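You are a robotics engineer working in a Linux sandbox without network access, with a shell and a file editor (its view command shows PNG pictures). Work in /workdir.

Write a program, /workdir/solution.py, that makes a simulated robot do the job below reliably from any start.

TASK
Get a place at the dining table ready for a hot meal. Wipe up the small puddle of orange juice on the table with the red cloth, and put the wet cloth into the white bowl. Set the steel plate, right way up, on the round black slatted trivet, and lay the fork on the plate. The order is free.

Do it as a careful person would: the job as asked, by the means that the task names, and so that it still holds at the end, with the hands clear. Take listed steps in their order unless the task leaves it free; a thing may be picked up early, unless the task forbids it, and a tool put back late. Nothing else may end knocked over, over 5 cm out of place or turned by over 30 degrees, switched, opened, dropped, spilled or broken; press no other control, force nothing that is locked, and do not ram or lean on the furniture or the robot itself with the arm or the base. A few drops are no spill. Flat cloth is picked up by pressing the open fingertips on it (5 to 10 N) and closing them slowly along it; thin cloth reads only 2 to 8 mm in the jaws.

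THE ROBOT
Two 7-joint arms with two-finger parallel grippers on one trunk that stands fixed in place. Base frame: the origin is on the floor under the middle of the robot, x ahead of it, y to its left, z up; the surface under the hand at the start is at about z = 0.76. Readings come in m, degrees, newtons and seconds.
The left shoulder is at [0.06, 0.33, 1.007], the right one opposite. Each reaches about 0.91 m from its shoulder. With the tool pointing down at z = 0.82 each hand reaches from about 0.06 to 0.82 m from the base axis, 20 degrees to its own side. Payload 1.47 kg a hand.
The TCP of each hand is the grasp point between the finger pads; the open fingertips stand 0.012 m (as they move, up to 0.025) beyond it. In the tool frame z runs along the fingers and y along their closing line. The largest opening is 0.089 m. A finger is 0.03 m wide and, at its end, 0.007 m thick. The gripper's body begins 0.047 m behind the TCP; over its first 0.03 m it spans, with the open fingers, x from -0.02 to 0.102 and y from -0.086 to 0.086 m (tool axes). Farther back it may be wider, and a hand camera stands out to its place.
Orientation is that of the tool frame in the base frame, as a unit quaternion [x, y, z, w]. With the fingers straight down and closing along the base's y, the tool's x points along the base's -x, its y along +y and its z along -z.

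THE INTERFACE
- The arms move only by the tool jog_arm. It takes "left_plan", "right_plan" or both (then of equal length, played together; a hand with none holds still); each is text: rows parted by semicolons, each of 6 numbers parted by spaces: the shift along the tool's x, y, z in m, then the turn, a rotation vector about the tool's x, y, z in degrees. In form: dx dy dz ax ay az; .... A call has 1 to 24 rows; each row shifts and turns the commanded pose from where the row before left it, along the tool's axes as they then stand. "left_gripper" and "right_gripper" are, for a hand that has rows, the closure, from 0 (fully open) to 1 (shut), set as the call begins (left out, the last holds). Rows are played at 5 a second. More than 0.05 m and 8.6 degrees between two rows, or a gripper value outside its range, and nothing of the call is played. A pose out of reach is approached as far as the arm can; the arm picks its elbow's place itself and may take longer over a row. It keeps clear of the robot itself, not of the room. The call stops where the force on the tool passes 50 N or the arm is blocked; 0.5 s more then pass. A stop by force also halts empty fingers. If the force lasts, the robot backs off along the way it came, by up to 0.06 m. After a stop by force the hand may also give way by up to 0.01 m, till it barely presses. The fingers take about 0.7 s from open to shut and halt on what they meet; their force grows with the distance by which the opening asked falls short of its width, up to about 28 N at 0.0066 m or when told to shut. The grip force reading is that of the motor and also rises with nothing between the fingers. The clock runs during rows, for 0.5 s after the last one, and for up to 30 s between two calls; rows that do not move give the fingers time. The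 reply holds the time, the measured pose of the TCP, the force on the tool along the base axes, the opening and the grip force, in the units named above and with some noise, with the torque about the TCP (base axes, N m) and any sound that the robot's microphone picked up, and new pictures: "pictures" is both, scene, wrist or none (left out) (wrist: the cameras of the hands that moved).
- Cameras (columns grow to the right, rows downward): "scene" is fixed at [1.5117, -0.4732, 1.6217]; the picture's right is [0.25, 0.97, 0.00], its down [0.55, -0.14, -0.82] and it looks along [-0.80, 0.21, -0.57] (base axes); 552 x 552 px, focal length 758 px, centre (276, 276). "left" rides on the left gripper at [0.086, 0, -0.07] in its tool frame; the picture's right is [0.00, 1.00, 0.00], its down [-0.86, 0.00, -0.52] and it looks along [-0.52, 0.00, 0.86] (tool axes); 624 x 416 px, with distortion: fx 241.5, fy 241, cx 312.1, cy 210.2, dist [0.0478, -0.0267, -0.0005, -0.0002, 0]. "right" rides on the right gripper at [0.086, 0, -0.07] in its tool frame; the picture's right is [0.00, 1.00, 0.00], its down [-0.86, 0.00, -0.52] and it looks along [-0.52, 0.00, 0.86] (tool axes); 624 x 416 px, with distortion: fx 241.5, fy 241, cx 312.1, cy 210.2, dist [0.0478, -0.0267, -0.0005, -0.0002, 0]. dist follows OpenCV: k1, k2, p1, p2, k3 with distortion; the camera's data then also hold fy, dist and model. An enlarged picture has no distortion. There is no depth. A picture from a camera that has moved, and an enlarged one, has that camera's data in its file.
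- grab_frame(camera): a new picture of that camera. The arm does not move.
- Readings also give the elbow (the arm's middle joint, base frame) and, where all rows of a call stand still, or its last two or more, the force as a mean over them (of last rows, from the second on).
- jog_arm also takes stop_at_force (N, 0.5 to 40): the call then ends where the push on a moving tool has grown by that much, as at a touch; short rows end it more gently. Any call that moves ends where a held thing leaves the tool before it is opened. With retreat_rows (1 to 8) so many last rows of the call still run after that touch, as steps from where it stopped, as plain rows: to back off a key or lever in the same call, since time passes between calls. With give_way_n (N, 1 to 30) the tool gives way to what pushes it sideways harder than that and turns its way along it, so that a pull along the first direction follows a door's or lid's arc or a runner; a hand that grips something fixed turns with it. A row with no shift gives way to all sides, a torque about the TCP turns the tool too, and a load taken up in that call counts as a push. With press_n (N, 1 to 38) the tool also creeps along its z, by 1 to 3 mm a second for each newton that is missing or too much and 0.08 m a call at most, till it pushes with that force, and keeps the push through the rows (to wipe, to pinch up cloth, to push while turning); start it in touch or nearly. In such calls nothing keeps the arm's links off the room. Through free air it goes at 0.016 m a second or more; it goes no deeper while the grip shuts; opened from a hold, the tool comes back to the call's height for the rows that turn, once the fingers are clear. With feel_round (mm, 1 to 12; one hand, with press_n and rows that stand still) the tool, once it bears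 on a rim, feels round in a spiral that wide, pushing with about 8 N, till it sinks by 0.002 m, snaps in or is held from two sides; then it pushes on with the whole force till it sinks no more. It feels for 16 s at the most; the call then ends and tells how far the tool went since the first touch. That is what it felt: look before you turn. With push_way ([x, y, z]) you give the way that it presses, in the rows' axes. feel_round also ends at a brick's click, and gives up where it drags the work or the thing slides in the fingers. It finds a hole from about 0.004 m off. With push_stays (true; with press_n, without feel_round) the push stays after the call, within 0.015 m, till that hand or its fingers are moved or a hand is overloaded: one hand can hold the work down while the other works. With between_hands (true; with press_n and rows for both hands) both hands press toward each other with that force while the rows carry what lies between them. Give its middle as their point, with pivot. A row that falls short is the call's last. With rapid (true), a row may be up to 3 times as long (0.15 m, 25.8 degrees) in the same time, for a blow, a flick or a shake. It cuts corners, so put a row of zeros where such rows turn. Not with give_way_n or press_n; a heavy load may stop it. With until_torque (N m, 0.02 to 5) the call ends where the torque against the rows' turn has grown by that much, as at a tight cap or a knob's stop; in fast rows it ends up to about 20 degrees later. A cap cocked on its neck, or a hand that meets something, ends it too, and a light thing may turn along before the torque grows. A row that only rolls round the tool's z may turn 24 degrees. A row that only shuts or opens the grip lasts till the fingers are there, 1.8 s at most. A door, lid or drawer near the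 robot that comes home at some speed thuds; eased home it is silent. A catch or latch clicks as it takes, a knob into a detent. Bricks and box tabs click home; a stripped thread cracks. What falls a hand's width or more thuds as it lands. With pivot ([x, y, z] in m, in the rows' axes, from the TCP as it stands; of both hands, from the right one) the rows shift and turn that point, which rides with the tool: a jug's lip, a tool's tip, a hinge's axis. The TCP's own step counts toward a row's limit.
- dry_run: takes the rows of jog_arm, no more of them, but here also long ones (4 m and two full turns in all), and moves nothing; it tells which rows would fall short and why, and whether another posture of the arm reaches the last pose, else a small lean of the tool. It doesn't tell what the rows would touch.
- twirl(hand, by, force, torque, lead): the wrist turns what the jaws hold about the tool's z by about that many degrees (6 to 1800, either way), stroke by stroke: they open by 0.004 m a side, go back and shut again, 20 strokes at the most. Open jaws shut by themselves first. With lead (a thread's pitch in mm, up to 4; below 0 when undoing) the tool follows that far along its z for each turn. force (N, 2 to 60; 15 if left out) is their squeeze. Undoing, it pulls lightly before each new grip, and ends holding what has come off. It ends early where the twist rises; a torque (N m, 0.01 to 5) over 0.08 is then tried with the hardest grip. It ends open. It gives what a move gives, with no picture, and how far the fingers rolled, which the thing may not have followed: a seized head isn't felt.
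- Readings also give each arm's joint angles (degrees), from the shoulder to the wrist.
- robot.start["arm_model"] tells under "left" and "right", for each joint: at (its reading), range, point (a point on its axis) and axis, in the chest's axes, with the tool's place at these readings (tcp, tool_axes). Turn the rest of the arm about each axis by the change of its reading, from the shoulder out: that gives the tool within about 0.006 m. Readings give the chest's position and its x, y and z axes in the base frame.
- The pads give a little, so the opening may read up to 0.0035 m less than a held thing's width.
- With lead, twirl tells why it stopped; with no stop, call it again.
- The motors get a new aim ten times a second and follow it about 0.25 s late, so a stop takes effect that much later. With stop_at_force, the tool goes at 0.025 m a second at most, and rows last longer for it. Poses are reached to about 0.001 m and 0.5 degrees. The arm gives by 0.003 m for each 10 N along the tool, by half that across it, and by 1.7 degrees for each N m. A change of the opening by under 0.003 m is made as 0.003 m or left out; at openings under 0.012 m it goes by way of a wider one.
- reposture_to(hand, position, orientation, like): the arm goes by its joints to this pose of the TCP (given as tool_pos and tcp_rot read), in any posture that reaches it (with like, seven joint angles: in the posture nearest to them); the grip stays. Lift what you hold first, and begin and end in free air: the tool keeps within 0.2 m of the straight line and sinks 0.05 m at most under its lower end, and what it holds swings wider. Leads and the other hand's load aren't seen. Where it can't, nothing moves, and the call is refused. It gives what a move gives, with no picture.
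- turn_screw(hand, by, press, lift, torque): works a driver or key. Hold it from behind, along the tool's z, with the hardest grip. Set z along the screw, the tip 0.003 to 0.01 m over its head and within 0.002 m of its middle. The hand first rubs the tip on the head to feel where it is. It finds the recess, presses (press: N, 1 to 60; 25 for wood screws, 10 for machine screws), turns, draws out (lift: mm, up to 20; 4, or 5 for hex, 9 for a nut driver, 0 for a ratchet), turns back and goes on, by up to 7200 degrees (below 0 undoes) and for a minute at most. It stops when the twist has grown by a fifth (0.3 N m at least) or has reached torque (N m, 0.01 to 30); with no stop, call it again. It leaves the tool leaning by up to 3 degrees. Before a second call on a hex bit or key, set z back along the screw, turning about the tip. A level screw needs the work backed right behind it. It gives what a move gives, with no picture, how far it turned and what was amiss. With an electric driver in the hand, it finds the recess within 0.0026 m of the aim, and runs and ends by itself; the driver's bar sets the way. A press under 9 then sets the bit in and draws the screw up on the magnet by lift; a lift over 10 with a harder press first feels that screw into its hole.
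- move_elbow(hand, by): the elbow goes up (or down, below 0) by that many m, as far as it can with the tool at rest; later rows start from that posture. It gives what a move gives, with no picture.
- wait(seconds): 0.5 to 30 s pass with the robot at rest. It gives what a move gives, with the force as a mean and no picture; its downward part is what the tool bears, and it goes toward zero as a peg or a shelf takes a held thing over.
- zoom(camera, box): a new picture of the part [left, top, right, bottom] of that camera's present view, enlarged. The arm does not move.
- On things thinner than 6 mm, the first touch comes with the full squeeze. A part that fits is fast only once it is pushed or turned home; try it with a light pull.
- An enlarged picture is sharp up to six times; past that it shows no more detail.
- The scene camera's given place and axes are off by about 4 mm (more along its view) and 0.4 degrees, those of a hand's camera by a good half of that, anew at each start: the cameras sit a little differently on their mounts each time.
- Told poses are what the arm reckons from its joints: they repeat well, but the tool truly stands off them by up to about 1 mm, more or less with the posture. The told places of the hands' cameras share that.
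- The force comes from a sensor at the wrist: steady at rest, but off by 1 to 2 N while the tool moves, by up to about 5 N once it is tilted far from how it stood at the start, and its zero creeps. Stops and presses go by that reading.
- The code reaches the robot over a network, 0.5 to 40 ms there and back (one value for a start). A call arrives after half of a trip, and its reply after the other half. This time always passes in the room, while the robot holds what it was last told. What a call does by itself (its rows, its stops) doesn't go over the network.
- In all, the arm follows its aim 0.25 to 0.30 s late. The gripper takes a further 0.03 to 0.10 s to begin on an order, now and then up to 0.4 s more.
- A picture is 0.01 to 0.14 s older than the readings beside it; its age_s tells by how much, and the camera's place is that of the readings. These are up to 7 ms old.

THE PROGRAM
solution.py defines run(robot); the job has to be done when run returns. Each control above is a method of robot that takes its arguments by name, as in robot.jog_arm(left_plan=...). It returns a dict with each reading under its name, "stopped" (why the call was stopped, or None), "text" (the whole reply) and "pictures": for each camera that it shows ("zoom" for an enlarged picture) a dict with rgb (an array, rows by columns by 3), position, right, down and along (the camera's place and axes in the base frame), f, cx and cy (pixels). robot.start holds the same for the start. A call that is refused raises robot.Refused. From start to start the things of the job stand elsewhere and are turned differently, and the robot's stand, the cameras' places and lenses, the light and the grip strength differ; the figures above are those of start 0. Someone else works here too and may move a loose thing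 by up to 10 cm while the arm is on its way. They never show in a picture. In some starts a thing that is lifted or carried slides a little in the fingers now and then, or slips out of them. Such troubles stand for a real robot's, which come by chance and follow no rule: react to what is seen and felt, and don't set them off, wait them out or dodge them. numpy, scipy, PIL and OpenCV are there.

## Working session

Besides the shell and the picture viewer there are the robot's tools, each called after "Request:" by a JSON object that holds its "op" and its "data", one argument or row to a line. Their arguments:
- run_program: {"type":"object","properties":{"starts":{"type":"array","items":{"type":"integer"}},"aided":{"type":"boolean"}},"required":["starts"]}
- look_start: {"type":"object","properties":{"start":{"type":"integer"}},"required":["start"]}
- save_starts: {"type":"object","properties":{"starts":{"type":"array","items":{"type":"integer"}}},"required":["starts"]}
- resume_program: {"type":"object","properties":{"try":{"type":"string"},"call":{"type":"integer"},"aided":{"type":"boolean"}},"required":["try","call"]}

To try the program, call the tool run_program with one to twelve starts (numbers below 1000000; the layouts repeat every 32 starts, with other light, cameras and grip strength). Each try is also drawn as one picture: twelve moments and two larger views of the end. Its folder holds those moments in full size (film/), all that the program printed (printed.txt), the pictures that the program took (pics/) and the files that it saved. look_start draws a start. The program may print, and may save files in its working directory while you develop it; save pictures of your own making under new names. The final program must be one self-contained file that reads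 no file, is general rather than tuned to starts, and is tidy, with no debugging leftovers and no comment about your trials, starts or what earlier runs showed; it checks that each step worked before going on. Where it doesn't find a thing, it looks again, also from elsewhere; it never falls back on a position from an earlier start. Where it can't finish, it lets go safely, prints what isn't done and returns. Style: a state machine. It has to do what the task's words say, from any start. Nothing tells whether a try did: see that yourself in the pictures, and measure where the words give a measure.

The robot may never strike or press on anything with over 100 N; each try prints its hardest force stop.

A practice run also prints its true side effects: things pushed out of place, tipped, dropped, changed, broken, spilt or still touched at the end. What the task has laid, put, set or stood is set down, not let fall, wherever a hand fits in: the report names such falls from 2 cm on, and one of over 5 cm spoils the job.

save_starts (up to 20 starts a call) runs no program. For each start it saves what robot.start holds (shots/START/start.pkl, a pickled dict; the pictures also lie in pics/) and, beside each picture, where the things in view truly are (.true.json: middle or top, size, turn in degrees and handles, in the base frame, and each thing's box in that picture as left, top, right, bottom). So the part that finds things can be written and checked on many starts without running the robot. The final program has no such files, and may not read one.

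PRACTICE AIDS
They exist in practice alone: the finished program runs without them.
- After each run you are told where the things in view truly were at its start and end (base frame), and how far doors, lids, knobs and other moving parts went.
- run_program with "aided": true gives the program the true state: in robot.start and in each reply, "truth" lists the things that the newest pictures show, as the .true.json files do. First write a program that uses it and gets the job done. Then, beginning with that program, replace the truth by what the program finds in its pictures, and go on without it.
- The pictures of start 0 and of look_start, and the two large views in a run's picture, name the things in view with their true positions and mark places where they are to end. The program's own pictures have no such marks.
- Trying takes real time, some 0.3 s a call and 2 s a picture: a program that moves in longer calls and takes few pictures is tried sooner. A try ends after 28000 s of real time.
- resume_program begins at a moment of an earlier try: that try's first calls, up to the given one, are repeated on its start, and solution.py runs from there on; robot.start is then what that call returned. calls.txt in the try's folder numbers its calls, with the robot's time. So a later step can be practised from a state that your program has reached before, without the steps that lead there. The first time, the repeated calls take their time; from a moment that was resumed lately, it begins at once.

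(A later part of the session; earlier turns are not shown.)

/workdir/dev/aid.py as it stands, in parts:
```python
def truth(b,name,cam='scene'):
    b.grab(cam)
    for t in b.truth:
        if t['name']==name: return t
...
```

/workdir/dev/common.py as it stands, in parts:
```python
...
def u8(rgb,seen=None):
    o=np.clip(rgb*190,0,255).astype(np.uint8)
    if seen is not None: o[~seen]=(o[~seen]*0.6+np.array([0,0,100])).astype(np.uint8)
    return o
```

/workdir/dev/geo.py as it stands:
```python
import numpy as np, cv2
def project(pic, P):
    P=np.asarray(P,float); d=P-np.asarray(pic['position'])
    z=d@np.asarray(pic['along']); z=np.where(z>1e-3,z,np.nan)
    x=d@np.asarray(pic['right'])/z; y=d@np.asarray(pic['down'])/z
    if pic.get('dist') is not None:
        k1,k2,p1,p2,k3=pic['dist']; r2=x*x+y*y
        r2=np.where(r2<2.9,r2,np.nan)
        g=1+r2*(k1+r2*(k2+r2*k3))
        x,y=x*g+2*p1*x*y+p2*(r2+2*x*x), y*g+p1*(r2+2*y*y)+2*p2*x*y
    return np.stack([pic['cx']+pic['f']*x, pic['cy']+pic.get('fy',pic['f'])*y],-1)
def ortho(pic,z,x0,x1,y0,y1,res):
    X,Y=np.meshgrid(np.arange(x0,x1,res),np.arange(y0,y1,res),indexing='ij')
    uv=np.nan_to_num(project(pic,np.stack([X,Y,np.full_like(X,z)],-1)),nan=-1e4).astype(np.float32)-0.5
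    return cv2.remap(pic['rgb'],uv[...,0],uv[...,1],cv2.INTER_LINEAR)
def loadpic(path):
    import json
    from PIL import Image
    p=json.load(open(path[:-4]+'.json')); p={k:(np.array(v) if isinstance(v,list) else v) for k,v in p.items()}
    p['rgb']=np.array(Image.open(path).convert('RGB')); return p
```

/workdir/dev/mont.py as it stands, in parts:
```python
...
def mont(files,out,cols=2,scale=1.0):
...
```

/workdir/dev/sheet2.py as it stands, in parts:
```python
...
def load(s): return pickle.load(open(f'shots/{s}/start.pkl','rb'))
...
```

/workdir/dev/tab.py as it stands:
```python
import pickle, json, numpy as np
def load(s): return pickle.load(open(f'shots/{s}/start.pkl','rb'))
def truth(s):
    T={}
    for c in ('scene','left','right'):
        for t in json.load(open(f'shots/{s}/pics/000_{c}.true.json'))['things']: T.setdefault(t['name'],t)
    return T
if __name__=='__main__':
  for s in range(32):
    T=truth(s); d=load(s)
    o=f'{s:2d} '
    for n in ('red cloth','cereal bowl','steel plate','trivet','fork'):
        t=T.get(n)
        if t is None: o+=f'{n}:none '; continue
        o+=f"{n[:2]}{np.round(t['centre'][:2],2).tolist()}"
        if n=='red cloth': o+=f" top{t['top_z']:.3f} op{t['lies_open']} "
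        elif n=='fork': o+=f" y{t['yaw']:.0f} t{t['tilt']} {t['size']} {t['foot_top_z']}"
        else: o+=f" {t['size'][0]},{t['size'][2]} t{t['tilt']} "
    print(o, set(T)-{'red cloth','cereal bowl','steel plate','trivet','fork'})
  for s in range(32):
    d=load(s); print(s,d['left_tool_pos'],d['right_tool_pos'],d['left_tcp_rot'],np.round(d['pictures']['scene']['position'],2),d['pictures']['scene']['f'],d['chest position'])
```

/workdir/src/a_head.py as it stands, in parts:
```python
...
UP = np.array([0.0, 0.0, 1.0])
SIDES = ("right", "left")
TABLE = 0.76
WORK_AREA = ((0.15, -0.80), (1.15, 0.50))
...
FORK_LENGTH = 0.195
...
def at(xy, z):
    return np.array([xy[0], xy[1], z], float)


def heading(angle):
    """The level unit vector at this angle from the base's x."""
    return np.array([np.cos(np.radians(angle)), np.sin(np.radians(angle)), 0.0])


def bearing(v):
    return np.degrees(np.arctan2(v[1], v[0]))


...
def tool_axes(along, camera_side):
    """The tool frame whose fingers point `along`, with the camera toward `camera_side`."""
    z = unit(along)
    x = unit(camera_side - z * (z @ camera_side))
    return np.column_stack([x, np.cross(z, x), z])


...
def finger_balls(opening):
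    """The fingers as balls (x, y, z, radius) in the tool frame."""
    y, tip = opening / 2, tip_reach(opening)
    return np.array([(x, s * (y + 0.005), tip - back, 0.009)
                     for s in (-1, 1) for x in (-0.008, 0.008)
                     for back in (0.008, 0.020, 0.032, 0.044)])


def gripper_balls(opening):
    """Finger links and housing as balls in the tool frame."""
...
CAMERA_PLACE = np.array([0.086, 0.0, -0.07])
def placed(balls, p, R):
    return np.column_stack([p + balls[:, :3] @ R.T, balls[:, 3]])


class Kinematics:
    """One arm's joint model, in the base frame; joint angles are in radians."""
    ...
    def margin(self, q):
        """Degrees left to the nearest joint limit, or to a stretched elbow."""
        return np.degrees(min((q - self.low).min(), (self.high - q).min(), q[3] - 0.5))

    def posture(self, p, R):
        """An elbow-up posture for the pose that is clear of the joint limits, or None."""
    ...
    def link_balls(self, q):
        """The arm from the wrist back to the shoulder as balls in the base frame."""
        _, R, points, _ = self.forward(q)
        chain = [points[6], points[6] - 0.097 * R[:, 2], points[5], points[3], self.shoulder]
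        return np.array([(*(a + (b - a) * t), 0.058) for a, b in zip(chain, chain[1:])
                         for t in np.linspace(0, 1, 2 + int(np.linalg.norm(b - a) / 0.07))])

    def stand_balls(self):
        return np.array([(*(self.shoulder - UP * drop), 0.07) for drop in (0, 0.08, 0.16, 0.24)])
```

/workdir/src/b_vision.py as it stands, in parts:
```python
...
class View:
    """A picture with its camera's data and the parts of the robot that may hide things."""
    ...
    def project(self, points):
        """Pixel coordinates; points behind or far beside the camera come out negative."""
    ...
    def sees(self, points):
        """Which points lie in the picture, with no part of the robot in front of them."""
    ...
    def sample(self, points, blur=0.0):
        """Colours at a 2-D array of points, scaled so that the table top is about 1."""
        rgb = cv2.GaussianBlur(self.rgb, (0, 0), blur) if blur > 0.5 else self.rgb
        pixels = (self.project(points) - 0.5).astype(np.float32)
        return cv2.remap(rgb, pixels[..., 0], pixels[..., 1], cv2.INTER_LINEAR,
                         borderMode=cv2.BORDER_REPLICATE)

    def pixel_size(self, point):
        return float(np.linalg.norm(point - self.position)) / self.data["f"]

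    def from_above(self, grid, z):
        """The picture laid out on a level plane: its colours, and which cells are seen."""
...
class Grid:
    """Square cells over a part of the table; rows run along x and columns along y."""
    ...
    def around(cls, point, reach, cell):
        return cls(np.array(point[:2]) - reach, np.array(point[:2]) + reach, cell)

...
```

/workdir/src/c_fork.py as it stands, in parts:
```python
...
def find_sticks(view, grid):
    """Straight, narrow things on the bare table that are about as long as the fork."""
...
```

```bash
cd /workdir && cat src/d_robot.py; cat dev/common.py; cat dev/build.sh dev/last.sh dev/mont.py; tail -50 solution.py
```

```text
# ---------------------------------------------------------------- moving and looking

class Hand:
    """One arm with its gripper and camera."""

    def __init__(self, rig, side):
        self.rig, self.side = rig, side
        self.model = Kinematics(rig.robot.start, side)

    def reading(self, name):
        return self.rig.readings[f"{self.side}_{name}"]

    @property
    def pose(self):
        return np.array(self.reading("tool_pos")), Rot.from_quat(self.reading("tcp_rot")).as_matrix()

    @property
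    def joints(self):
        return np.radians(self.reading("joint angles"))

    @property
    def opening(self):
        return float(self.reading("gripper_width"))

    def outward(self, point):
        """The level direction from this arm's shoulder to a point."""
        return unit(at(point[:2] - self.model.shoulder[:2], 0.0))

    def leaning(self, point, lean):
        """Fingers down but leaning away from the shoulder, with the camera on the far side."""
        out, lean = self.outward(point), np.radians(lean)
        return tool_axes(out * np.sin(lean) - UP * np.cos(lean), out)

    def posture(self, p, R):
        q = self.model.posture(p, R)
        return q if q is not None and self.allows(q) else None

    def allows(self, q):
        return self.model.margin(q) > 6 and np.degrees(q[1]) < SHOULDER_DIP[self.side]

    def follow(self, poses, q):
        """The postures in which the arm would pass through the poses from q, or None."""
        postures, last = [], self.model.forward(q)[:2]
        for pose in poses:
            for p, R in between(last, pose, 0.05, 15):
                q = self.model.solve(p, R, q)
                if q is None or not self.allows(q):
                    return None
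                postures.append(q)
            last = pose
        return postures

    def jog(self, rows, opening=None, **options):
        """Play rows; returns why they were stopped, or None."""
        if opening is not None:
            options[f"{self.side}_gripper"] = float(np.clip(1 - opening / FULL_OPENING, 0, 1))
        for i in range(0, len(rows), 24):
            plan = "; ".join(" ".join(f"{v:.5f}" for v in row) for row in rows[i:i + 24])
            stopped = self.rig.call("jog_arm", **{f"{self.side}_plan": plan}, **options)["stopped"]
            if stopped:
                return stopped
        return None

    def rows(self, poses, step):
        rows, last = [], self.pose
        for pose in poses:
            for p, R in between(last, pose, step, min(8.0, 300 * step)):
                swing = Rot.from_matrix(last[1].T @ R).as_rotvec(degrees=True)
                rows.append(np.r_[last[1].T @ (p - last[0]), swing])
                last = p, R
        return rows

    def go(self, *poses, step=0.035, opening=None, **options):
        """Move through the poses in straight lines; the last one has to be reached."""
        stopped = self.jog(self.rows(poses, step), opening, **options)
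        if stopped:
            raise StepFailed(f"the {self.side} arm was {stopped}")
        (p, R), (goal, goal_axes) = self.pose, poses[-1]
        miss = np.linalg.norm(p - goal) + 0.1 * Rot.from_matrix(R.T @ goal_axes).magnitude()
        if miss > (0.04 if "press_n" in options else 0.015):
            raise StepFailed(f"the {self.side} arm fell short of its aim")

    def feel(self, *poses, force, step=0.005, opening=None):
        """Move slowly through the poses until the push reaches `force`; True if it did."""
        stopped = self.jog(self.rows(poses, step), opening, stop_at_force=force)
        if stopped and "as much as was asked" not in stopped:
            raise StepFailed(f"the {self.side} arm was {stopped}")
        return bool(stopped)

    def shift(self, by, **options):
        p, R = self.pose
        self.go((p + by, R), **options)

    def grip(self, opening, rows=3):
        self.jog([np.zeros(6)] * rows, opening)

    def aloft(self, p, R):
        """A pose at travelling height from which the arm can go straight to the given one."""
        for back in np.arange(0.0, 0.25, 0.04):
            high = at(p - back * self.outward(p), max(p[2], TRAVEL_HEIGHT))
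            q = self.posture(high, R)
            if q is not None and self.follow([(p, R)], q):
                return high, q
        return None, None

    def rise(self):
        p, R = self.pose
        if p[2] < TRAVEL_HEIGHT - 0.01:
            high, _ = self.aloft(p, R)
            high = at(p - 0.1 * self.outward(p), TRAVEL_HEIGHT) if high is None else high
            first = at(p + 0.1 * (high - p), max(p[2], TABLE + 0.13))
            self.jog(self.rows([(first, R), (high, R)], 0.035))

    def travel(self, p, R, opening=None):
        """Take the empty hand to a pose well above the table, from wherever it is."""
        here, axes = self.pose
        near = gap(here, p) < 0.15 and Rot.from_matrix(axes.T @ R).magnitude() < 0.7
        if not (near and here[2] > TABLE + 0.11 and self.follow([(p, R)], self.joints)):
            high, q = self.aloft(p, R)
            if high is None:
                raise StepFailed(f"the {self.side} arm has no way to its aim")
            self.rise()
            reply = self.rig.call("reposture_to", hand=self.side, position=high.tolist(),
                                  orientation=Rot.from_matrix(R).as_quat().tolist(),
                                  like=np.degrees(q).tolist())
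            if reply["stopped"]:
                raise StepFailed(f"the {self.side} arm was {reply['stopped']}")
        self.go((p, R), opening=opening)

    def park(self):
        """Wait high on the arm's own side, with the camera on the table."""
        side = np.sign(self.model.shoulder[1])
        p = np.array([0.42, 0.34 * side, TABLE + 0.39])
        R = tool_axes([0.35, -0.3 * side, -0.9], np.array([1.0, 0.0, 0.0]))
        if np.linalg.norm(self.pose[0] - p) > 0.02:
            self.travel(p, R, opening=0.015)

    def viewpoint(self, target, distance):
        """A pose whose camera looks as steeply as it can at a point, clear of the fingers."""
        for lean in (14, 5, 24, -5, 34, -15, 44, 54):
            R = self.leaning(target, lean)
            p = target - distance * (R @ unit([-0.26, 0.0, 0.97])) - R @ CAMERA_PLACE
            q = self.posture(p, R)
            if q is not None and self.model.margin(q) > 25 and self.aloft(p, R)[0] is not None:
                return p, R
        return None

    def balls(self, with_camera=True):
        p, R = self.pose
        parts = [placed(finger_balls(self.opening), p, R), placed(gripper_balls(self.opening), p, R),
                 self.model.stand_balls(), self.model.link_balls(self.joints)]
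        return np.vstack(parts + [placed(CAMERA_BALLS, p, R)] * with_camera)


class Rig:
    """The robot: its two hands, its cameras and its newest readings."""

    def __init__(self, robot):
        self.robot = robot
        self.readings = dict(robot.start)
        self.hands = {side: Hand(self, side) for side in SIDES}

    def call(self, name, **arguments):
        try:
            reply = getattr(self.robot, name)(**arguments)
        except self.robot.Refused as refusal:
            raise StepFailed(f"{name} was refused: {refusal}") from refusal
        self.readings.update(reply)
        return reply

    def other(self, hand):
        return self.hands[SIDES[1 - SIDES.index(hand.side)]]

    def view(self, picture, camera):
        return View(picture, np.vstack([h.balls(h.side != camera) for h in self.hands.values()]))

    def look(self, camera):
        return self.view(self.call("grab_frame", camera=camera)["pictures"][camera], camera)

    def look_all(self):
        return [self.look(camera) for camera in (*SIDES, "scene")]

    def zoom(self, camera, wide, point, reach):
        """An enlarged picture of what lies within `reach` of a point of the wide view."""
        half = max(reach / wide.pixel_size(point), 45.0)
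        size = np.array(wide.rgb.shape[1::-1])
        half = min(half, size.min() / 2 - 1)
        middle = np.clip(wide.project(point), half, size - half)
        box = [int(v) for v in (*(middle - half), *(middle + half))]
        return self.view(self.call("zoom", camera=camera, box=box)["pictures"]["zoom"], camera)

import sys, glob, os, time; sys.path.insert(0,'/workdir/dev')
from tab import load, truth
from mont import mont
from geo import loadpic
for f in sorted(glob.glob('/workdir/src/*.py')): exec(compile(open(f).read(),f,'exec'))
np.set_printoptions(precision=3,suppress=True,linewidth=200)
STARTS=sorted(int(s) for s in os.listdir('/workdir/shots'))
def start_views(d):
    K={h:Kinematics(d,h) for h in SIDES}; V={}
    for cam in ('scene','right','left'):
        B=[]
        for h in SIDES:
            p=np.array(d[h+'_tool_pos']); R=Rot.from_quat(d[h+'_tcp_rot']).as_matrix(); w=d[h+'_gripper_width']
            B+=[placed(finger_balls(w),p,R),placed(gripper_balls(w),p,R),K[h].stand_balls()]
            if h!=cam: B+=[placed(CAMERA_BALLS,p,R),K[h].link_balls(np.radians(d[h+'_joint angles']))]
        V[cam]=View(d['pictures'][cam],np.vstack(B))
    return V
def u8(rgb,seen=None):
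    o=np.clip(rgb*190,0,255).astype(np.uint8)
    if seen is not None: o[~seen]=(o[~seen]*0.6+np.array([0,0,100])).astype(np.uint8)
    return o
cd /workdir; cat src/*.py > solution.py
d=$(ls -d /workdir/runs/* | tail -1); echo $d; sed -E 's/ right \[/ [/; s/ left \[/ [/; s/\] \[[^]]*\] F/] F/; s/stop None//; s/stop stopped in/STOP/' $d/printed.txt | cut -c1-${1:-190}
import sys, numpy as np
from PIL import Image, ImageDraw
def mont(files,out,cols=2,scale=1.0):
    ims=[Image.open(f).convert('RGB') if isinstance(f,str) else Image.fromarray(f) for f in files]
    ims=[i.resize((int(i.width*scale),int(i.height*scale)),Image.LANCZOS) for i in ims]
    W=max(i.width for i in ims); H=max(i.height for i in ims)
    M=Image.new('RGB',(W*cols,H*((len(ims)+cols-1)//cols)))
    for k,i in enumerate(ims):
        if isinstance(files[k],str): ImageDraw.Draw(i).text((2,2),files[k].split('/')[1][:16]+' '+files[k].split('/')[-1][:-4],fill=(0,255,0))
        M.paste(i,(k%cols*W,k//cols*H))
    M.save(out)
if __name__=='__main__':
    mont(sys.argv[3:],'dev/m.png',int(sys.argv[1]),float(sys.argv[2]))
        self.robot = robot
        self.readings = dict(robot.start)
        self.hands = {side: Hand(self, side) for side in SIDES}

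    def call(self, name, **arguments):
        try:
            reply = getattr(self.robot, name)(**arguments)
        except self.robot.Refused as refusal:
            raise StepFailed(f"{name} was refused: {refusal}") from refusal
        self.readings.update(reply)
        return reply

    def other(self, hand):
        return self.hands[SIDES[1 - SIDES.index(hand.side)]]

    def view(self, picture, camera):
        return View(picture, np.vstack([h.balls(h.side != camera) for h in self.hands.values()]))

    def look(self, camera):
        return self.view(self.call("grab_frame", camera=camera)["pictures"][camera], camera)

    def look_all(self):
        return [self.look(camera) for camera in (*SIDES, "scene")]

    def zoom(self, camera, wide, point, reach):
        """An enlarged picture of what lies within `reach` of a point of the wide view."""
        half = max(reach / wide.pixel_size(point), 45.0)
        size = np.array(wide.rgb.shape[1::-1])
        half = min(half, size.min() / 2 - 1)
        middle = np.clip(wide.project(point), half, size - half)
        box = [int(v) for v in (*(middle - half), *(middle + half))]
        return self.view(self.call("zoom", camera=camera, box=box)["pictures"]["zoom"], camera)

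def run(robot):
    import pickle
    rig=Rig(robot); out=[]
    for h in rig.hands.values(): h.park()
    views=rig.look_all(); out.append(('park',views))
    T={t['name']:t for t in robot.start['truth']}
    f=np.array(T['fork']['centre']); cl=np.array(T['red cloth']['centre'])
    spoon=np.array([0.531,-0.708,0.768]) if cl[1]<-0.4 else np.array([0.926,cl[1]-0.224,0.768])
    for name,c in (('fork',f),('spoon',spoon)):
        z=rig.zoom('scene',views[2],c,0.12); out.append((name+' scene',z,c))
        h=min(rig.hands.values(),key=lambda h:gap(h.model.shoulder,c))
        h.travel(*h.viewpoint(c,0.24),opening=0.06)
        w=rig.look(h.side); out.append((name+' wrist',w,c))
        out.append((name+' wzoom',rig.zoom(h.side,w,c,0.12),c))
        h.park()
    def pack(v): return [pack(x) for x in v] if isinstance(v,list) else (v.data,v.balls)
    pickle.dump(([(o[0],pack(o[1]),*o[2:]) for o in out],T),open('data.pkl','wb'))
```

```bash
cd /workdir && cat > dev/v1.py <<'E'
from common import *
import pickle
ims=[]
for s in (5,7,8,14):
    out,T=pickle.load(open(f'/workdir/runs/010_start{s}/data.pkl','rb'))
    for pic,balls in out[0][1]:
        v=View(pic,balls); g=Grid(*WORK_AREA,0.004); rgb,seen=v.from_above(g,TABLE)
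        ims.append(u8(rgb,seen)[::-1,::-1].copy())
mont(ims,'/workdir/dev/m.png',3,1.0)
ims=[]
for s in (5,7,8,14,21,31,15,119):
    out,T=pickle.load(open(f'/workdir/runs/010_start{s}/data.pkl','rb'))
    for name,(pic,balls),c in out[1:]:
        v=View(pic,balls)
        yaw=T['fork']['yaw'] if 'fork' in name else (-45 if c[1]<-0.6 else 0)
        if 'spoon' in name: continue
        a=heading(yaw); b=np.cross(UP,a)
        u,w=np.meshgrid(np.arange(-0.12,0.12,0.0005),np.arange(-0.03,0.03,0.0005))
        P=at(c,0.768)+u[...,None]*a+w[...,None]*b
        ims.append(u8(v.sample(P)))
        if s==5: print(name,pic['rgb'].shape,pic['f'],v.pixel_size(c))
mont(ims,'/workdir/dev/m2.png',3,1.0)
E
cd dev && python v1.py
```

```text
fork scene (552, 552, 3) 2195.8 0.0004349647615834296
fork wrist (416, 624, 3) 241.5 0.0009951945716630474
fork wzoom (414, 624, 3) 420.6 0.0005711828471088841
```

View /workdir/dev/m.png

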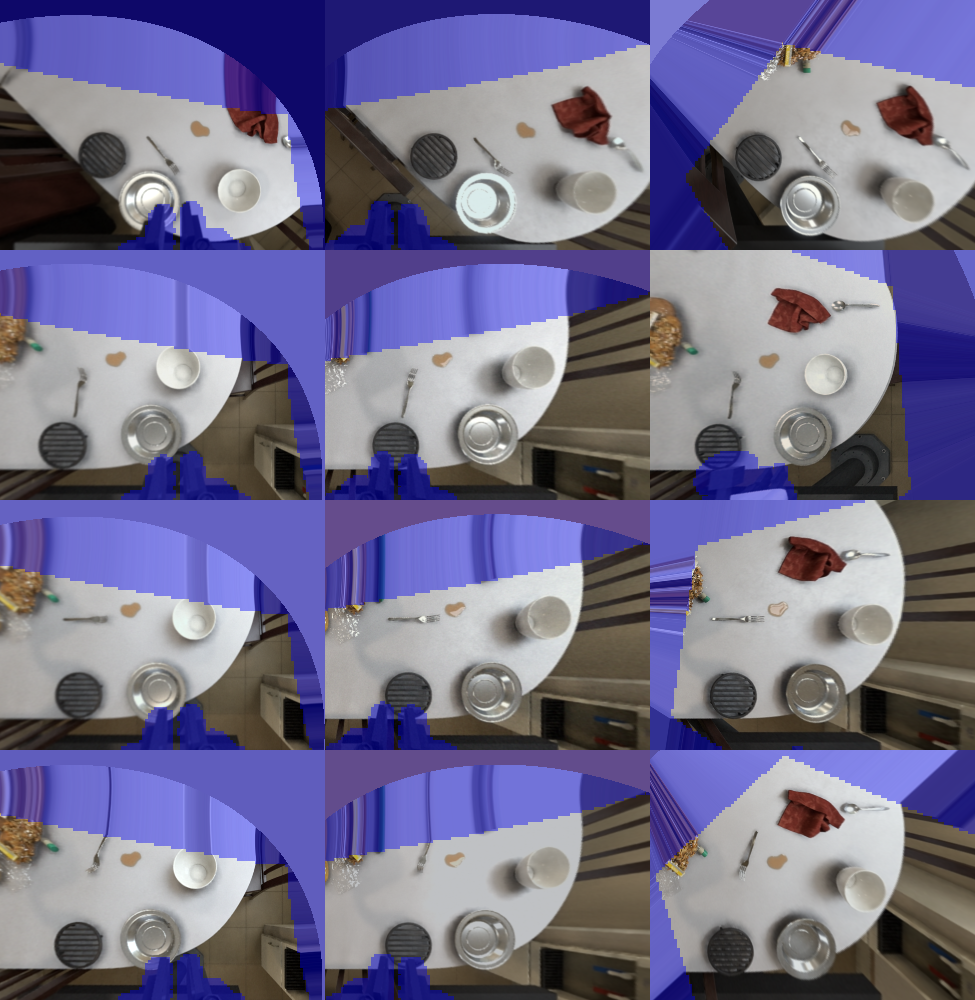

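View /workdir/dev/m2.png

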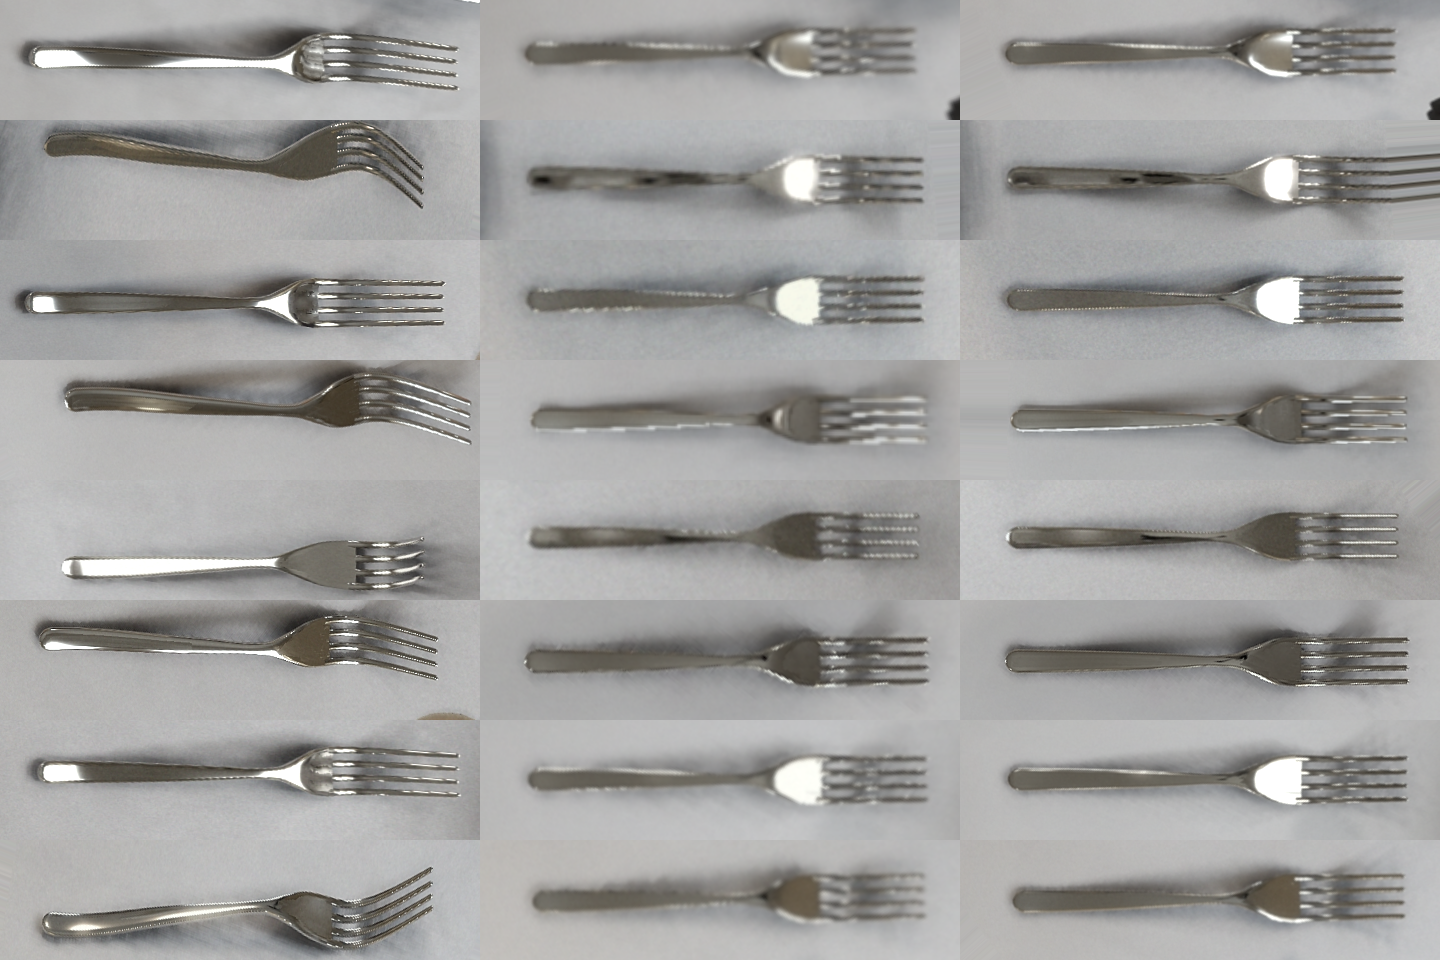

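```bash
cd /workdir && python - <<'E'
import re
s=open('src/b_vision.py').read()
s=s.replace('''    def pixel_size(self, point):''','''    def edges(self, blur):
        """The picture's slopes of brightness, as two channels."""
        level = cv2.GaussianBlur(np.log(self.rgb.mean(axis=-1) + 0.1), (0, 0), blur)
        return np.dstack(np.gradient(level)[::-1]) * blur

    def pixel_size(self, point):''')
open('src/b_vision.py','w').write(s)
E
cat > src/b_zfit.py <<'E'


# ---------------------------------------------------------------- fitting outlines

def outline_match(view, slopes, outlines):
    """For closed or open chains of points: how well each link lies on an edge."""
    pixels = view.project(outlines) - 0.5
    middles = (0.5 * (pixels[:, 1:] + pixels[:, :-1])).astype(np.float32)
    links = np.diff(pixels[..., 0] + 1j * pixels[..., 1], axis=1)
    slope = cv2.remap(slopes, middles[..., 0], middles[..., 1], cv2.INTER_LINEAR)
    slope = (slope[..., 0] + 1j * slope[..., 1]) * np.exp(-1j * np.angle(links))
    return -(slope ** 2).real / (np.abs(slope) ** 2 + 0.03 ** 2)


def fit_outline(views, outline, start, spread, count=1500):
    """The parameters near `start` at which outline(parameters) best meets edges, and its score."""
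    random = np.random.default_rng(0)
    trials = start + spread * random.uniform(-1, 1, (count, len(start)))
    for blur in (0.0025, 0.0018, 0.0012, 0.0008):
        outlines = outline(trials)
        middle = outlines.mean(axis=0) if blur == 0.0025 else outlines[0]
        votes, weight = np.zeros(len(trials)), 0.1
        for view in views:
            seen = view.sees(middle)
            seen = (seen[1:] & seen[:-1]) / (len(seen) - 1.0)
            slopes = view.edges(max(0.8, blur / view.pixel_size(middle.mean(axis=0))))
            votes += outline_match(view, slopes, outlines) @ seen
            weight += seen.sum()
        order = np.argsort(-votes)
        best, score = trials[order[0]], votes[order[0]] / weight
        spread = 0.4 * spread
        trials = np.repeat(trials[order[:20]], 40, axis=0)
        trials[1:] += spread * random.normal(0, 0.3, trials[1:].shape)
    return best, float(score)


def rims(centres, radius):
    """Level circles round an array of centres."""
    return centres[:, None, :] + radius * np.array([heading(a) for a in range(0, 361, 5)])


def fork_outlines(poses, base):
    """The fork's outline for an array of poses (x, y, heading of the tines)."""
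    half = FORK_LENGTH / 2
    u = np.r_[np.linspace(half, 0.004 - half, 30), -half]
    v = np.interp(u, (-half, -0.092, -0.04, 0.012, 0.020, 0.040), (0.002, 0.0055, 0.0045, 0.0025, 0.004, 0.011))
    z = np.interp(u, (-half, 0.015, 0.045, 0.065, half), (0.004, 0.009, 0.003, 0.006, 0.020))
    flat = np.r_[u + 1j * v, (u - 1j * v)[::-1]] * np.exp(1j * np.radians(poses[:, 2:]))
    return np.dstack([poses[:, :1] + flat.real, poses[:, 1:2] + flat.imag,
                      np.broadcast_to(base + np.r_[z, z[::-1]], flat.shape)])


def tine_evidence(view, centre, axis, base):
    """How clearly evenly spaced tines show at the end of a stick that `axis` points to."""
    cell, axis = 0.0005, at(axis, 0.0)
    along, across = np.meshgrid(np.arange(0.03, 0.12, cell), np.arange(-0.035, 0.035, cell))
    points = at(centre, base + 0.01) + along[..., None] * axis + across[..., None] * np.cross(UP, axis)
    level = np.log(view.sample(points).mean(axis=-1) + 0.1)
    level = ndimage.gaussian_filter(level, (1.2, 1.5)) - ndimage.gaussian_filter(level, (5, 1.5))
    level /= np.sqrt(ndimage.uniform_filter(level ** 2, (14, 1)) + 0.03 ** 2)
    best = 0.0
    for pitch in (13, 14, 15):
        a, b, c = level[:-2 * pitch], level[pitch:-pitch], level[2 * pitch:]
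        alike = np.minimum(ndimage.uniform_filter(a * b, (2 * pitch, 1)),
                           ndimage.uniform_filter(a * c, (2 * pitch, 1)))
        best = max(best, ndimage.uniform_filter1d(alike.max(axis=0), 40).max())
    return float(best)
E
cat > dev/t3.py <<'E'
from common import *
import pickle
for s in (5,7,8,14,21,31,15,119):
    out,T=pickle.load(open(f'/workdir/runs/010_start{s}/data.pkl','rb'))
    line=f'{s}: '
    for name,(pic,balls),c in out[1:]:
        v=View(pic,balls)
        st=find_sticks(v,Grid.around(c,0.14,0.0015))
        if not st: line+=f'{name}: none | '; continue
        k,sc=st[0]
        te=[tine_evidence(v,k.centre,d*k.axis,TABLE) for d in (1,-1)]
        t0=time.time()
        fits=[fit_outline([v],lambda P:fork_outlines(P,TABLE),np.r_[k.centre,bearing(d*k.axis)],np.array([0.015,0.015,8])) for d in (1,-1)]
        b=int(np.argmax([f[1] for f in fits])); f=fits[b][0]
        a=heading(T['fork']['yaw'])[:2]; e=f[:2]-c[:2]
        line+=f'\n   {name:12s} st {sc:.2f} tine {te[b]:.2f}/{te[1-b]:.2f} fit {fits[b][1]:.2f}/{fits[1-b][1]:.2f}'
        if 'fork' in name: line+=f' err {e@a*1e3:.1f} {(e[1]*a[0]-e[0]*a[1])*1e3:.1f} {(f[2]-T["fork"]["yaw"]+180)%360-180:.1f} t {time.time()-t0:.2f}'
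    print(line)
E
cd dev && python t3.py
```

```text
5: 
   fork scene   st 0.80 tine 0.95/0.06 fit 0.68/0.42 err -1.5 0.6 0.5 t 0.11
   fork wrist   st 0.77 tine 0.82/0.04 fit 0.60/0.38 err -1.0 -4.0 -0.3 t 0.09
   fork wzoom   st 0.74 tine 0.95/0.05 fit 0.69/0.47 err -1.9 -4.1 -0.5 t 0.08
   spoon scene  st 0.73 tine 0.08/0.07 fit 0.56/0.35
   spoon wrist  st 0.73 tine 0.14/0.08 fit 0.38/0.37
   spoon wzoom  st 0.75 tine 0.17/0.14 fit 0.41/0.41
7: 
   fork scene   st 0.88 tine 0.65/0.04 fit 0.61/0.49 err -0.4 -8.6 2.5 t 0.10
   fork wrist   st 0.83 tine 0.85/0.04 fit 0.68/0.27 err -2.4 -0.9 0.2 t 0.09
   fork wzoom   st 0.80 tine 0.95/0.04 fit 0.68/0.44 err -3.0 -1.5 0.9 t 0.09
   spoon scene  st 0.69 tine 0.17/0.21 fit 0.49/0.38
   spoon wrist  st 0.63 tine 0.11/0.09 fit 0.31/0.28
   spoon wzoom  st 0.75 tine 0.13/0.19 fit 0.47/0.41
8: 
   fork scene   st 0.91 tine 0.96/0.03 fit 0.75/0.38 err -8.2 1.5 0.3 t 0.09
   fork wrist   st 0.96 tine 0.91/0.10 fit 0.57/0.31 err -3.5 -0.7 0.4 t 0.10
   fork wzoom   st 0.98 tine 0.89/0.04 fit 0.67/0.39 err -2.4 -0.7 0.5 t 0.09
   spoon scene  st 0.80 tine 0.10/0.10 fit 0.47/0.26
   spoon wrist  st 0.73 tine 0.05/0.09 fit 0.40/0.34
   spoon wzoom  st 0.77 tine 0.14/0.15 fit 0.48/0.43
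14: 
   fork scene   st 0.85 tine 0.76/0.06 fit 0.63/0.49 err 15.1 -6.2 0.1 t 0.10
   fork wrist   st 0.89 tine 0.79/0.23 fit 0.53/0.35 err 0.1 -1.1 0.6 t 0.09
   fork wzoom   st 0.81 tine 0.82/0.16 fit 0.49/0.40 err -10.1 -3.6 -1.7 t 0.09
   spoon scene  st 0.76 tine 0.16/0.20 fit 0.51/0.26
   spoon wrist  st 0.76 tine 0.10/0.08 fit 0.42/0.34
   spoon wzoom  st 0.72 tine 0.13/0.20 fit 0.44/0.37
21: 
   fork scene   st 0.90 tine 0.75/0.04 fit 0.64/0.32 err -2.1 12.3 -1.3 t 0.10
   fork wrist   st 0.91 tine 0.82/0.15 fit 0.69/0.30 err -0.3 -1.9 -0.5 t 0.09
   fork wzoom   st 0.90 tine 0.86/0.08 fit 0.73/0.45 err -0.9 -2.0 -0.5 t 0.09
   spoon scene  st 0.75 tine 0.09/0.06 fit 0.59/0.39
   spoon wrist  st 0.57 tine 0.16/0.06 fit 0.29/0.27
   spoon wzoom  st 0.75 tine 0.14/0.17 fit 0.46/0.38
31: 
   fork scene   st 0.89 tine 0.90/0.32 fit 0.66/0.49 err -3.4 -8.2 0.7 t 0.10
   fork wrist   st 0.93 tine 0.90/0.02 fit 0.60/0.37 err -0.4 0.3 -0.3 t 0.09
   fork wzoom   st 0.94 tine 0.91/0.04 fit 0.66/0.42 err -0.4 -0.0 -0.3 t 0.08
   spoon scene  st 0.78 tine 0.10/0.16 fit 0.43/0.27
   spoon wrist  st 0.73 tine 0.11/0.07 fit 0.43/0.34
   spoon wzoom  st 0.76 tine 0.17/0.16 fit 0.49/0.40
15: 
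   fork scene   st 0.91 tine 0.88/0.03 fit 0.77/0.43 err 1.2 -3.1 0.0 t 0.09
   fork wrist   st 0.94 tine 0.88/0.06 fit 0.67/0.37 err -2.1 -0.2 -0.3 t 0.09
   fork wzoom   st 0.96 tine 0.87/0.03 fit 0.69/0.35 err -2.8 -0.6 -0.1 t 0.08
   spoon scene  st 0.74 tine 0.11/0.07 fit 0.54/0.34
   spoon wrist  st 0.70 tine 0.07/0.05 fit 0.41/0.33
   spoon wzoom  st 0.74 tine 0.09/0.19 fit 0.48/0.43
119: 
   fork scene   st 0.86 tine 0.80/0.06 fit 0.53/0.37 err -8.4 12.2 -1.1 t 0.09
   fork wrist   st 0.94 tine 0.71/0.03 fit 0.63/0.30 err 1.9 -1.4 -0.6 t 0.09
   fork wzoom   st 0.92 tine 0.90/0.04 fit 0.61/0.34 err 2.8 -1.0 -0.6 t 0.09
   spoon scene  st 0.66 tine 0.15/0.16 fit 0.37/0.33
   spoon wrist  st 0.64 tine 0.07/0.06 fit 0.37/0.32
   spoon wzoom  st 0.73 tine 0.11/0.18 fit 0.47/0.43
```

```bash
cd /workdir && cat > dev/t4.py <<'E'
from common import *
d=load(0); K={h:Kinematics(d,h) for h in SIDES}
TT=[truth(s) for s in range(32)]
print(TT[0].keys() if isinstance(TT[0],dict) else TT[0])
def cover(h,p,R):
    q=K[h].posture(p,R)
    if q is None: return None
    pic=dict(d['pictures'][h]); pic['position']=p+R@CAMERA_PLACE; pic['right']=R@[0,1,0]; pic['down']=R@[-0.857,0,-0.515]; pic['along']=R@[-0.515,0,0.857]
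    v=View(pic,np.vstack([placed(finger_balls(0.015),p,R),placed(gripper_balls(0.015),p,R),K[h].stand_balls(),K[h].link_balls(q)]))
    out={}
    for n in TT[0]:
        r={'steel plate':0.13,'trivet':0.11,'white bowl':0.09,'fork':0.11,'red cloth':0.14}.get(n,0.1)
        sh=[v.sees(rims(np.array([T[n]['centre']]),r)[0]).mean() for T in TT]
        out[n[-6:]]=(round(float(np.mean(sh)),2),round(float(min(sh)),2))
    return np.degrees(q).round(),round(K[h].margin(q)),out
for h,sg in (('left',1),('right',-1)):
  for p in ([0.42,0.34*sg,1.15],[0.40,0.38*sg,1.20],[0.45,0.38*sg,1.20]):
    for hd,lean in ((35,40),(50,40),(65,40),(50,33)):
        o=heading(-sg*hd); R=tool_axes(o*np.sin(np.radians(lean))-UP*np.cos(np.radians(lean)),o)
        print(h,p,hd,lean,cover(h,np.array(p),R))
E
cd dev && python t4.py | cut -c1-230
```

```text
Traceback (most recent call last):
  File "/workdir/dev/t4.py", line 2, in <module>
    d=load(0); K={h:Kinematics(d,h) for h in SIDES}
  File "/workdir/dev/tab.py", line 2, in load
    def load(s): return pickle.load(open(f'shots/{s}/start.pkl','rb'))
                                    ~~~~^^^^^^^^^^^^^^^^^^^^^^^^^^^^^
FileNotFoundError: [Errno 2] No such file or directory: 'shots/0/start.pkl'
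```

```bash
cd /workdir && head -12 dev/tab.py | cut -c1-200; python dev/t4.py | cut -c1-230
```

```text
import pickle, json, numpy as np
def load(s): return pickle.load(open(f'shots/{s}/start.pkl','rb'))
def truth(s):
    T={}
    for c in ('scene','left','right'):
        for t in json.load(open(f'shots/{s}/pics/000_{c}.true.json'))['things']: T.setdefault(t['name'],t)
    return T
if __name__=='__main__':
  for s in range(32):
    T=truth(s); d=load(s)
    o=f'{s:2d} '
    for n in ('red cloth','cereal bowl','steel plate','trivet','fork'):
dict_keys(['red cloth', 'cereal bowl', 'steel plate', 'trivet', 'fork'])
left [0.42, 0.34, 1.15] 35 40 (array([-14., -44.,  -4., 137.,  31.,  64., -60.]), 44, {' cloth': (0.24, 0.15), 'l bowl': (0.54, 0.44), ' plate': (1.0, 0.92), 'trivet': (0.9, 0.68), 'fork': (0.98, 0.4)})
left [0.42, 0.34, 1.15] 50 40 (array([-18., -37.,  -4., 130.,  36.,  75., -78.]), 51, {' cloth': (0.17, 0.0), 'l bowl': (0.27, 0.0), ' plate': (1.0, 1.0), 'trivet': (0.93, 0.84), 'fork': (0.93, 0.15)})
left [0.42, 0.34, 1.15] 65 40 (array([-22., -28.,  -4., 123.,  38.,  87., -93.]), 58, {' cloth': (0.26, 0.0), 'l bowl': (0.04, 0.0), ' plate': (0.95, 0.62), 'trivet': (0.95, 0.86), 'fork': (0.9, 0.0)})
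left [0.42, 0.34, 1.15] 50 33 (array([-16., -35.,  -3., 126.,  30.,  77., -73.]), 55, {' cloth': (0.0, 0.0), 'l bowl': (0.0, 0.0), ' plate': (0.87, 0.55), 'trivet': (0.99, 0.89), 'fork': (0.76, 0.0)})
left [0.4, 0.38, 1.2] 35 40 (array([-24., -42.,  -5., 126.,  33.,  77., -65.]), 55, {' cloth': (0.29, 0.21), 'l bowl': (0.62, 0.49), ' plate': (1.0, 1.0), 'trivet': (0.98, 0.84), 'fork': (0.98, 0.45)})
left [0.4, 0.38, 1.2] 50 40 (array([-27., -34.,  -5., 120.,  37.,  88., -81.]), 61, {' cloth': (0.2, 0.0), 'l bowl': (0.33, 0.1), ' plate': (1.0, 1.0), 'trivet': (0.98, 0.88), 'fork': (0.94, 0.23)})
left [0.4, 0.38, 1.2] 65 40 (array([-30., -25.,  -5., 112.,  38.,  99., -95.]), 69, {' cloth': (0.29, 0.0), 'l bowl': (0.09, 0.0), ' plate': (0.96, 0.66), 'trivet': (0.99, 0.9), 'fork': (0.91, 0.12)})
left [0.4, 0.38, 1.2] 50 33 (array([-25., -32.,  -4., 116.,  30.,  89., -77.]), 65, {' cloth': (0.0, 0.0), 'l bowl': (0.0, 0.0), ' plate': (0.88, 0.55), 'trivet': (1.0, 1.0), 'fork': (0.77, 0.0)})
left [0.45, 0.38, 1.2] 35 40 (array([-21., -33.,  -3., 122.,  34.,  72., -64.]), 59, {' cloth': (0.39, 0.34), 'l bowl': (0.72, 0.62), ' plate': (1.0, 1.0), 'trivet': (0.96, 0.7), 'fork': (0.99, 0.56)})
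left [0.45, 0.38, 1.2] 50 40 (array([-25., -26.,  -3., 114.,  38.,  84., -80.]), 67, {' cloth': (0.27, 0.0), 'l bowl': (0.45, 0.29), ' plate': (1.0, 1.0), 'trivet': (0.98, 0.86), 'fork': (0.97, 0.34)})
left [0.45, 0.38, 1.2] 65 40 (array([-28., -18.,  -3., 106.,  39.,  95., -93.]), 75, {' cloth': (0.33, 0.0), 'l bowl': (0.17, 0.0), ' plate': (0.98, 0.71), 'trivet': (0.99, 0.9), 'fork': (0.93, 0.23)})
left [0.45, 0.38, 1.2] 50 33 (array([-24., -24.,  -2., 110.,  31.,  85., -76.]), 71, {' cloth': (0.0, 0.0), 'l bowl': (0.03, 0.0), ' plate': (0.95, 0.63), 'trivet': (1.0, 1.0), 'fork': (0.84, 0.0)})
right [0.42, -0.34, 1.15] 35 40 (array([-13., -44.,  -4., 137.,  31.,  64., -60.]), 44, {' cloth': (0.74, 0.59), 'l bowl': (0.86, 0.36), ' plate': (0.87, 0.56), 'trivet': (1.0, 1.0), 'fork': (0.9, 0.42)})
right [0.42, -0.34, 1.15] 50 40 (array([-18., -37.,  -4., 130.,  36.,  75., -78.]), 51, {' cloth': (0.88, 0.7), 'l bowl': (0.84, 0.25), ' plate': (0.91, 0.68), 'trivet': (1.0, 1.0), 'fork': (0.84, 0.34)})
right [0.42, -0.34, 1.15] 65 40 (array([-22., -28.,  -4., 123.,  38.,  87., -93.]), 58, {' cloth': (0.94, 0.71), 'l bowl': (0.82, 0.18), ' plate': (0.94, 0.75), 'trivet': (0.98, 0.88), 'fork': (0.82, 0.37)})
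right [0.42, -0.34, 1.15] 50 33 (array([-16., -35.,  -3., 126.,  30.,  77., -73.]), 55, {' cloth': (0.63, 0.44), 'l bowl': (0.87, 0.38), ' plate': (0.97, 0.81), 'trivet': (0.93, 0.77), 'fork': (0.58, 0.0)})
right [0.4, -0.38, 1.2] 35 40 (array([-24., -42.,  -5., 126.,  33.,  77., -65.]), 55, {' cloth': (0.79, 0.64), 'l bowl': (0.88, 0.47), ' plate': (0.94, 0.68), 'trivet': (1.0, 1.0), 'fork': (0.94, 0.48)})
right [0.4, -0.38, 1.2] 50 40 (array([-27., -34.,  -5., 120.,  37.,  88., -81.]), 61, {' cloth': (0.96, 0.77), 'l bowl': (0.86, 0.34), ' plate': (0.97, 0.81), 'trivet': (1.0, 1.0), 'fork': (0.87, 0.37)})
right [0.4, -0.38, 1.2] 65 40 (array([-30., -25.,  -5., 112.,  38.,  99., -95.]), 69, {' cloth': (0.97, 0.85), 'l bowl': (0.83, 0.23), ' plate': (0.97, 0.81), 'trivet': (1.0, 1.0), 'fork': (0.85, 0.42)})
right [0.4, -0.38, 1.2] 50 33 (array([-25., -32.,  -4., 116.,  30.,  89., -77.]), 65, {' cloth': (0.64, 0.45), 'l bowl': (0.9, 0.53), ' plate': (0.99, 0.9), 'trivet': (0.94, 0.77), 'fork': (0.58, 0.0)})
right [0.45, -0.38, 1.2] 35 40 (array([-21., -33.,  -3., 122.,  34.,  72., -64.]), 59, {' cloth': (0.93, 0.75), 'l bowl': (0.81, 0.15), ' plate': (0.93, 0.63), 'trivet': (1.0, 1.0), 'fork': (0.98, 0.59)})
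right [0.45, -0.38, 1.2] 50 40 (array([-25., -26.,  -3., 114.,  38.,  84., -80.]), 67, {' cloth': (0.98, 0.9), 'l bowl': (0.8, 0.1), ' plate': (0.97, 0.77), 'trivet': (1.0, 1.0), 'fork': (0.93, 0.48)})
right [0.45, -0.38, 1.2] 65 40 (array([-28., -18.,  -3., 106.,  39.,  95., -93.]), 75, {' cloth': (0.94, 0.74), 'l bowl': (0.81, 0.11), ' plate': (0.98, 0.85), 'trivet': (1.0, 1.0), 'fork': (0.91, 0.48)})
right [0.45, -0.38, 1.2] 50 33 (array([-24., -24.,  -2., 110.,  31.,  85., -76.]), 71, {' cloth': (0.68, 0.51), 'l bowl': (0.83, 0.23), ' plate': (0.99, 0.89), 'trivet': (1.0, 1.0), 'fork': (0.66, 0.0)})
```

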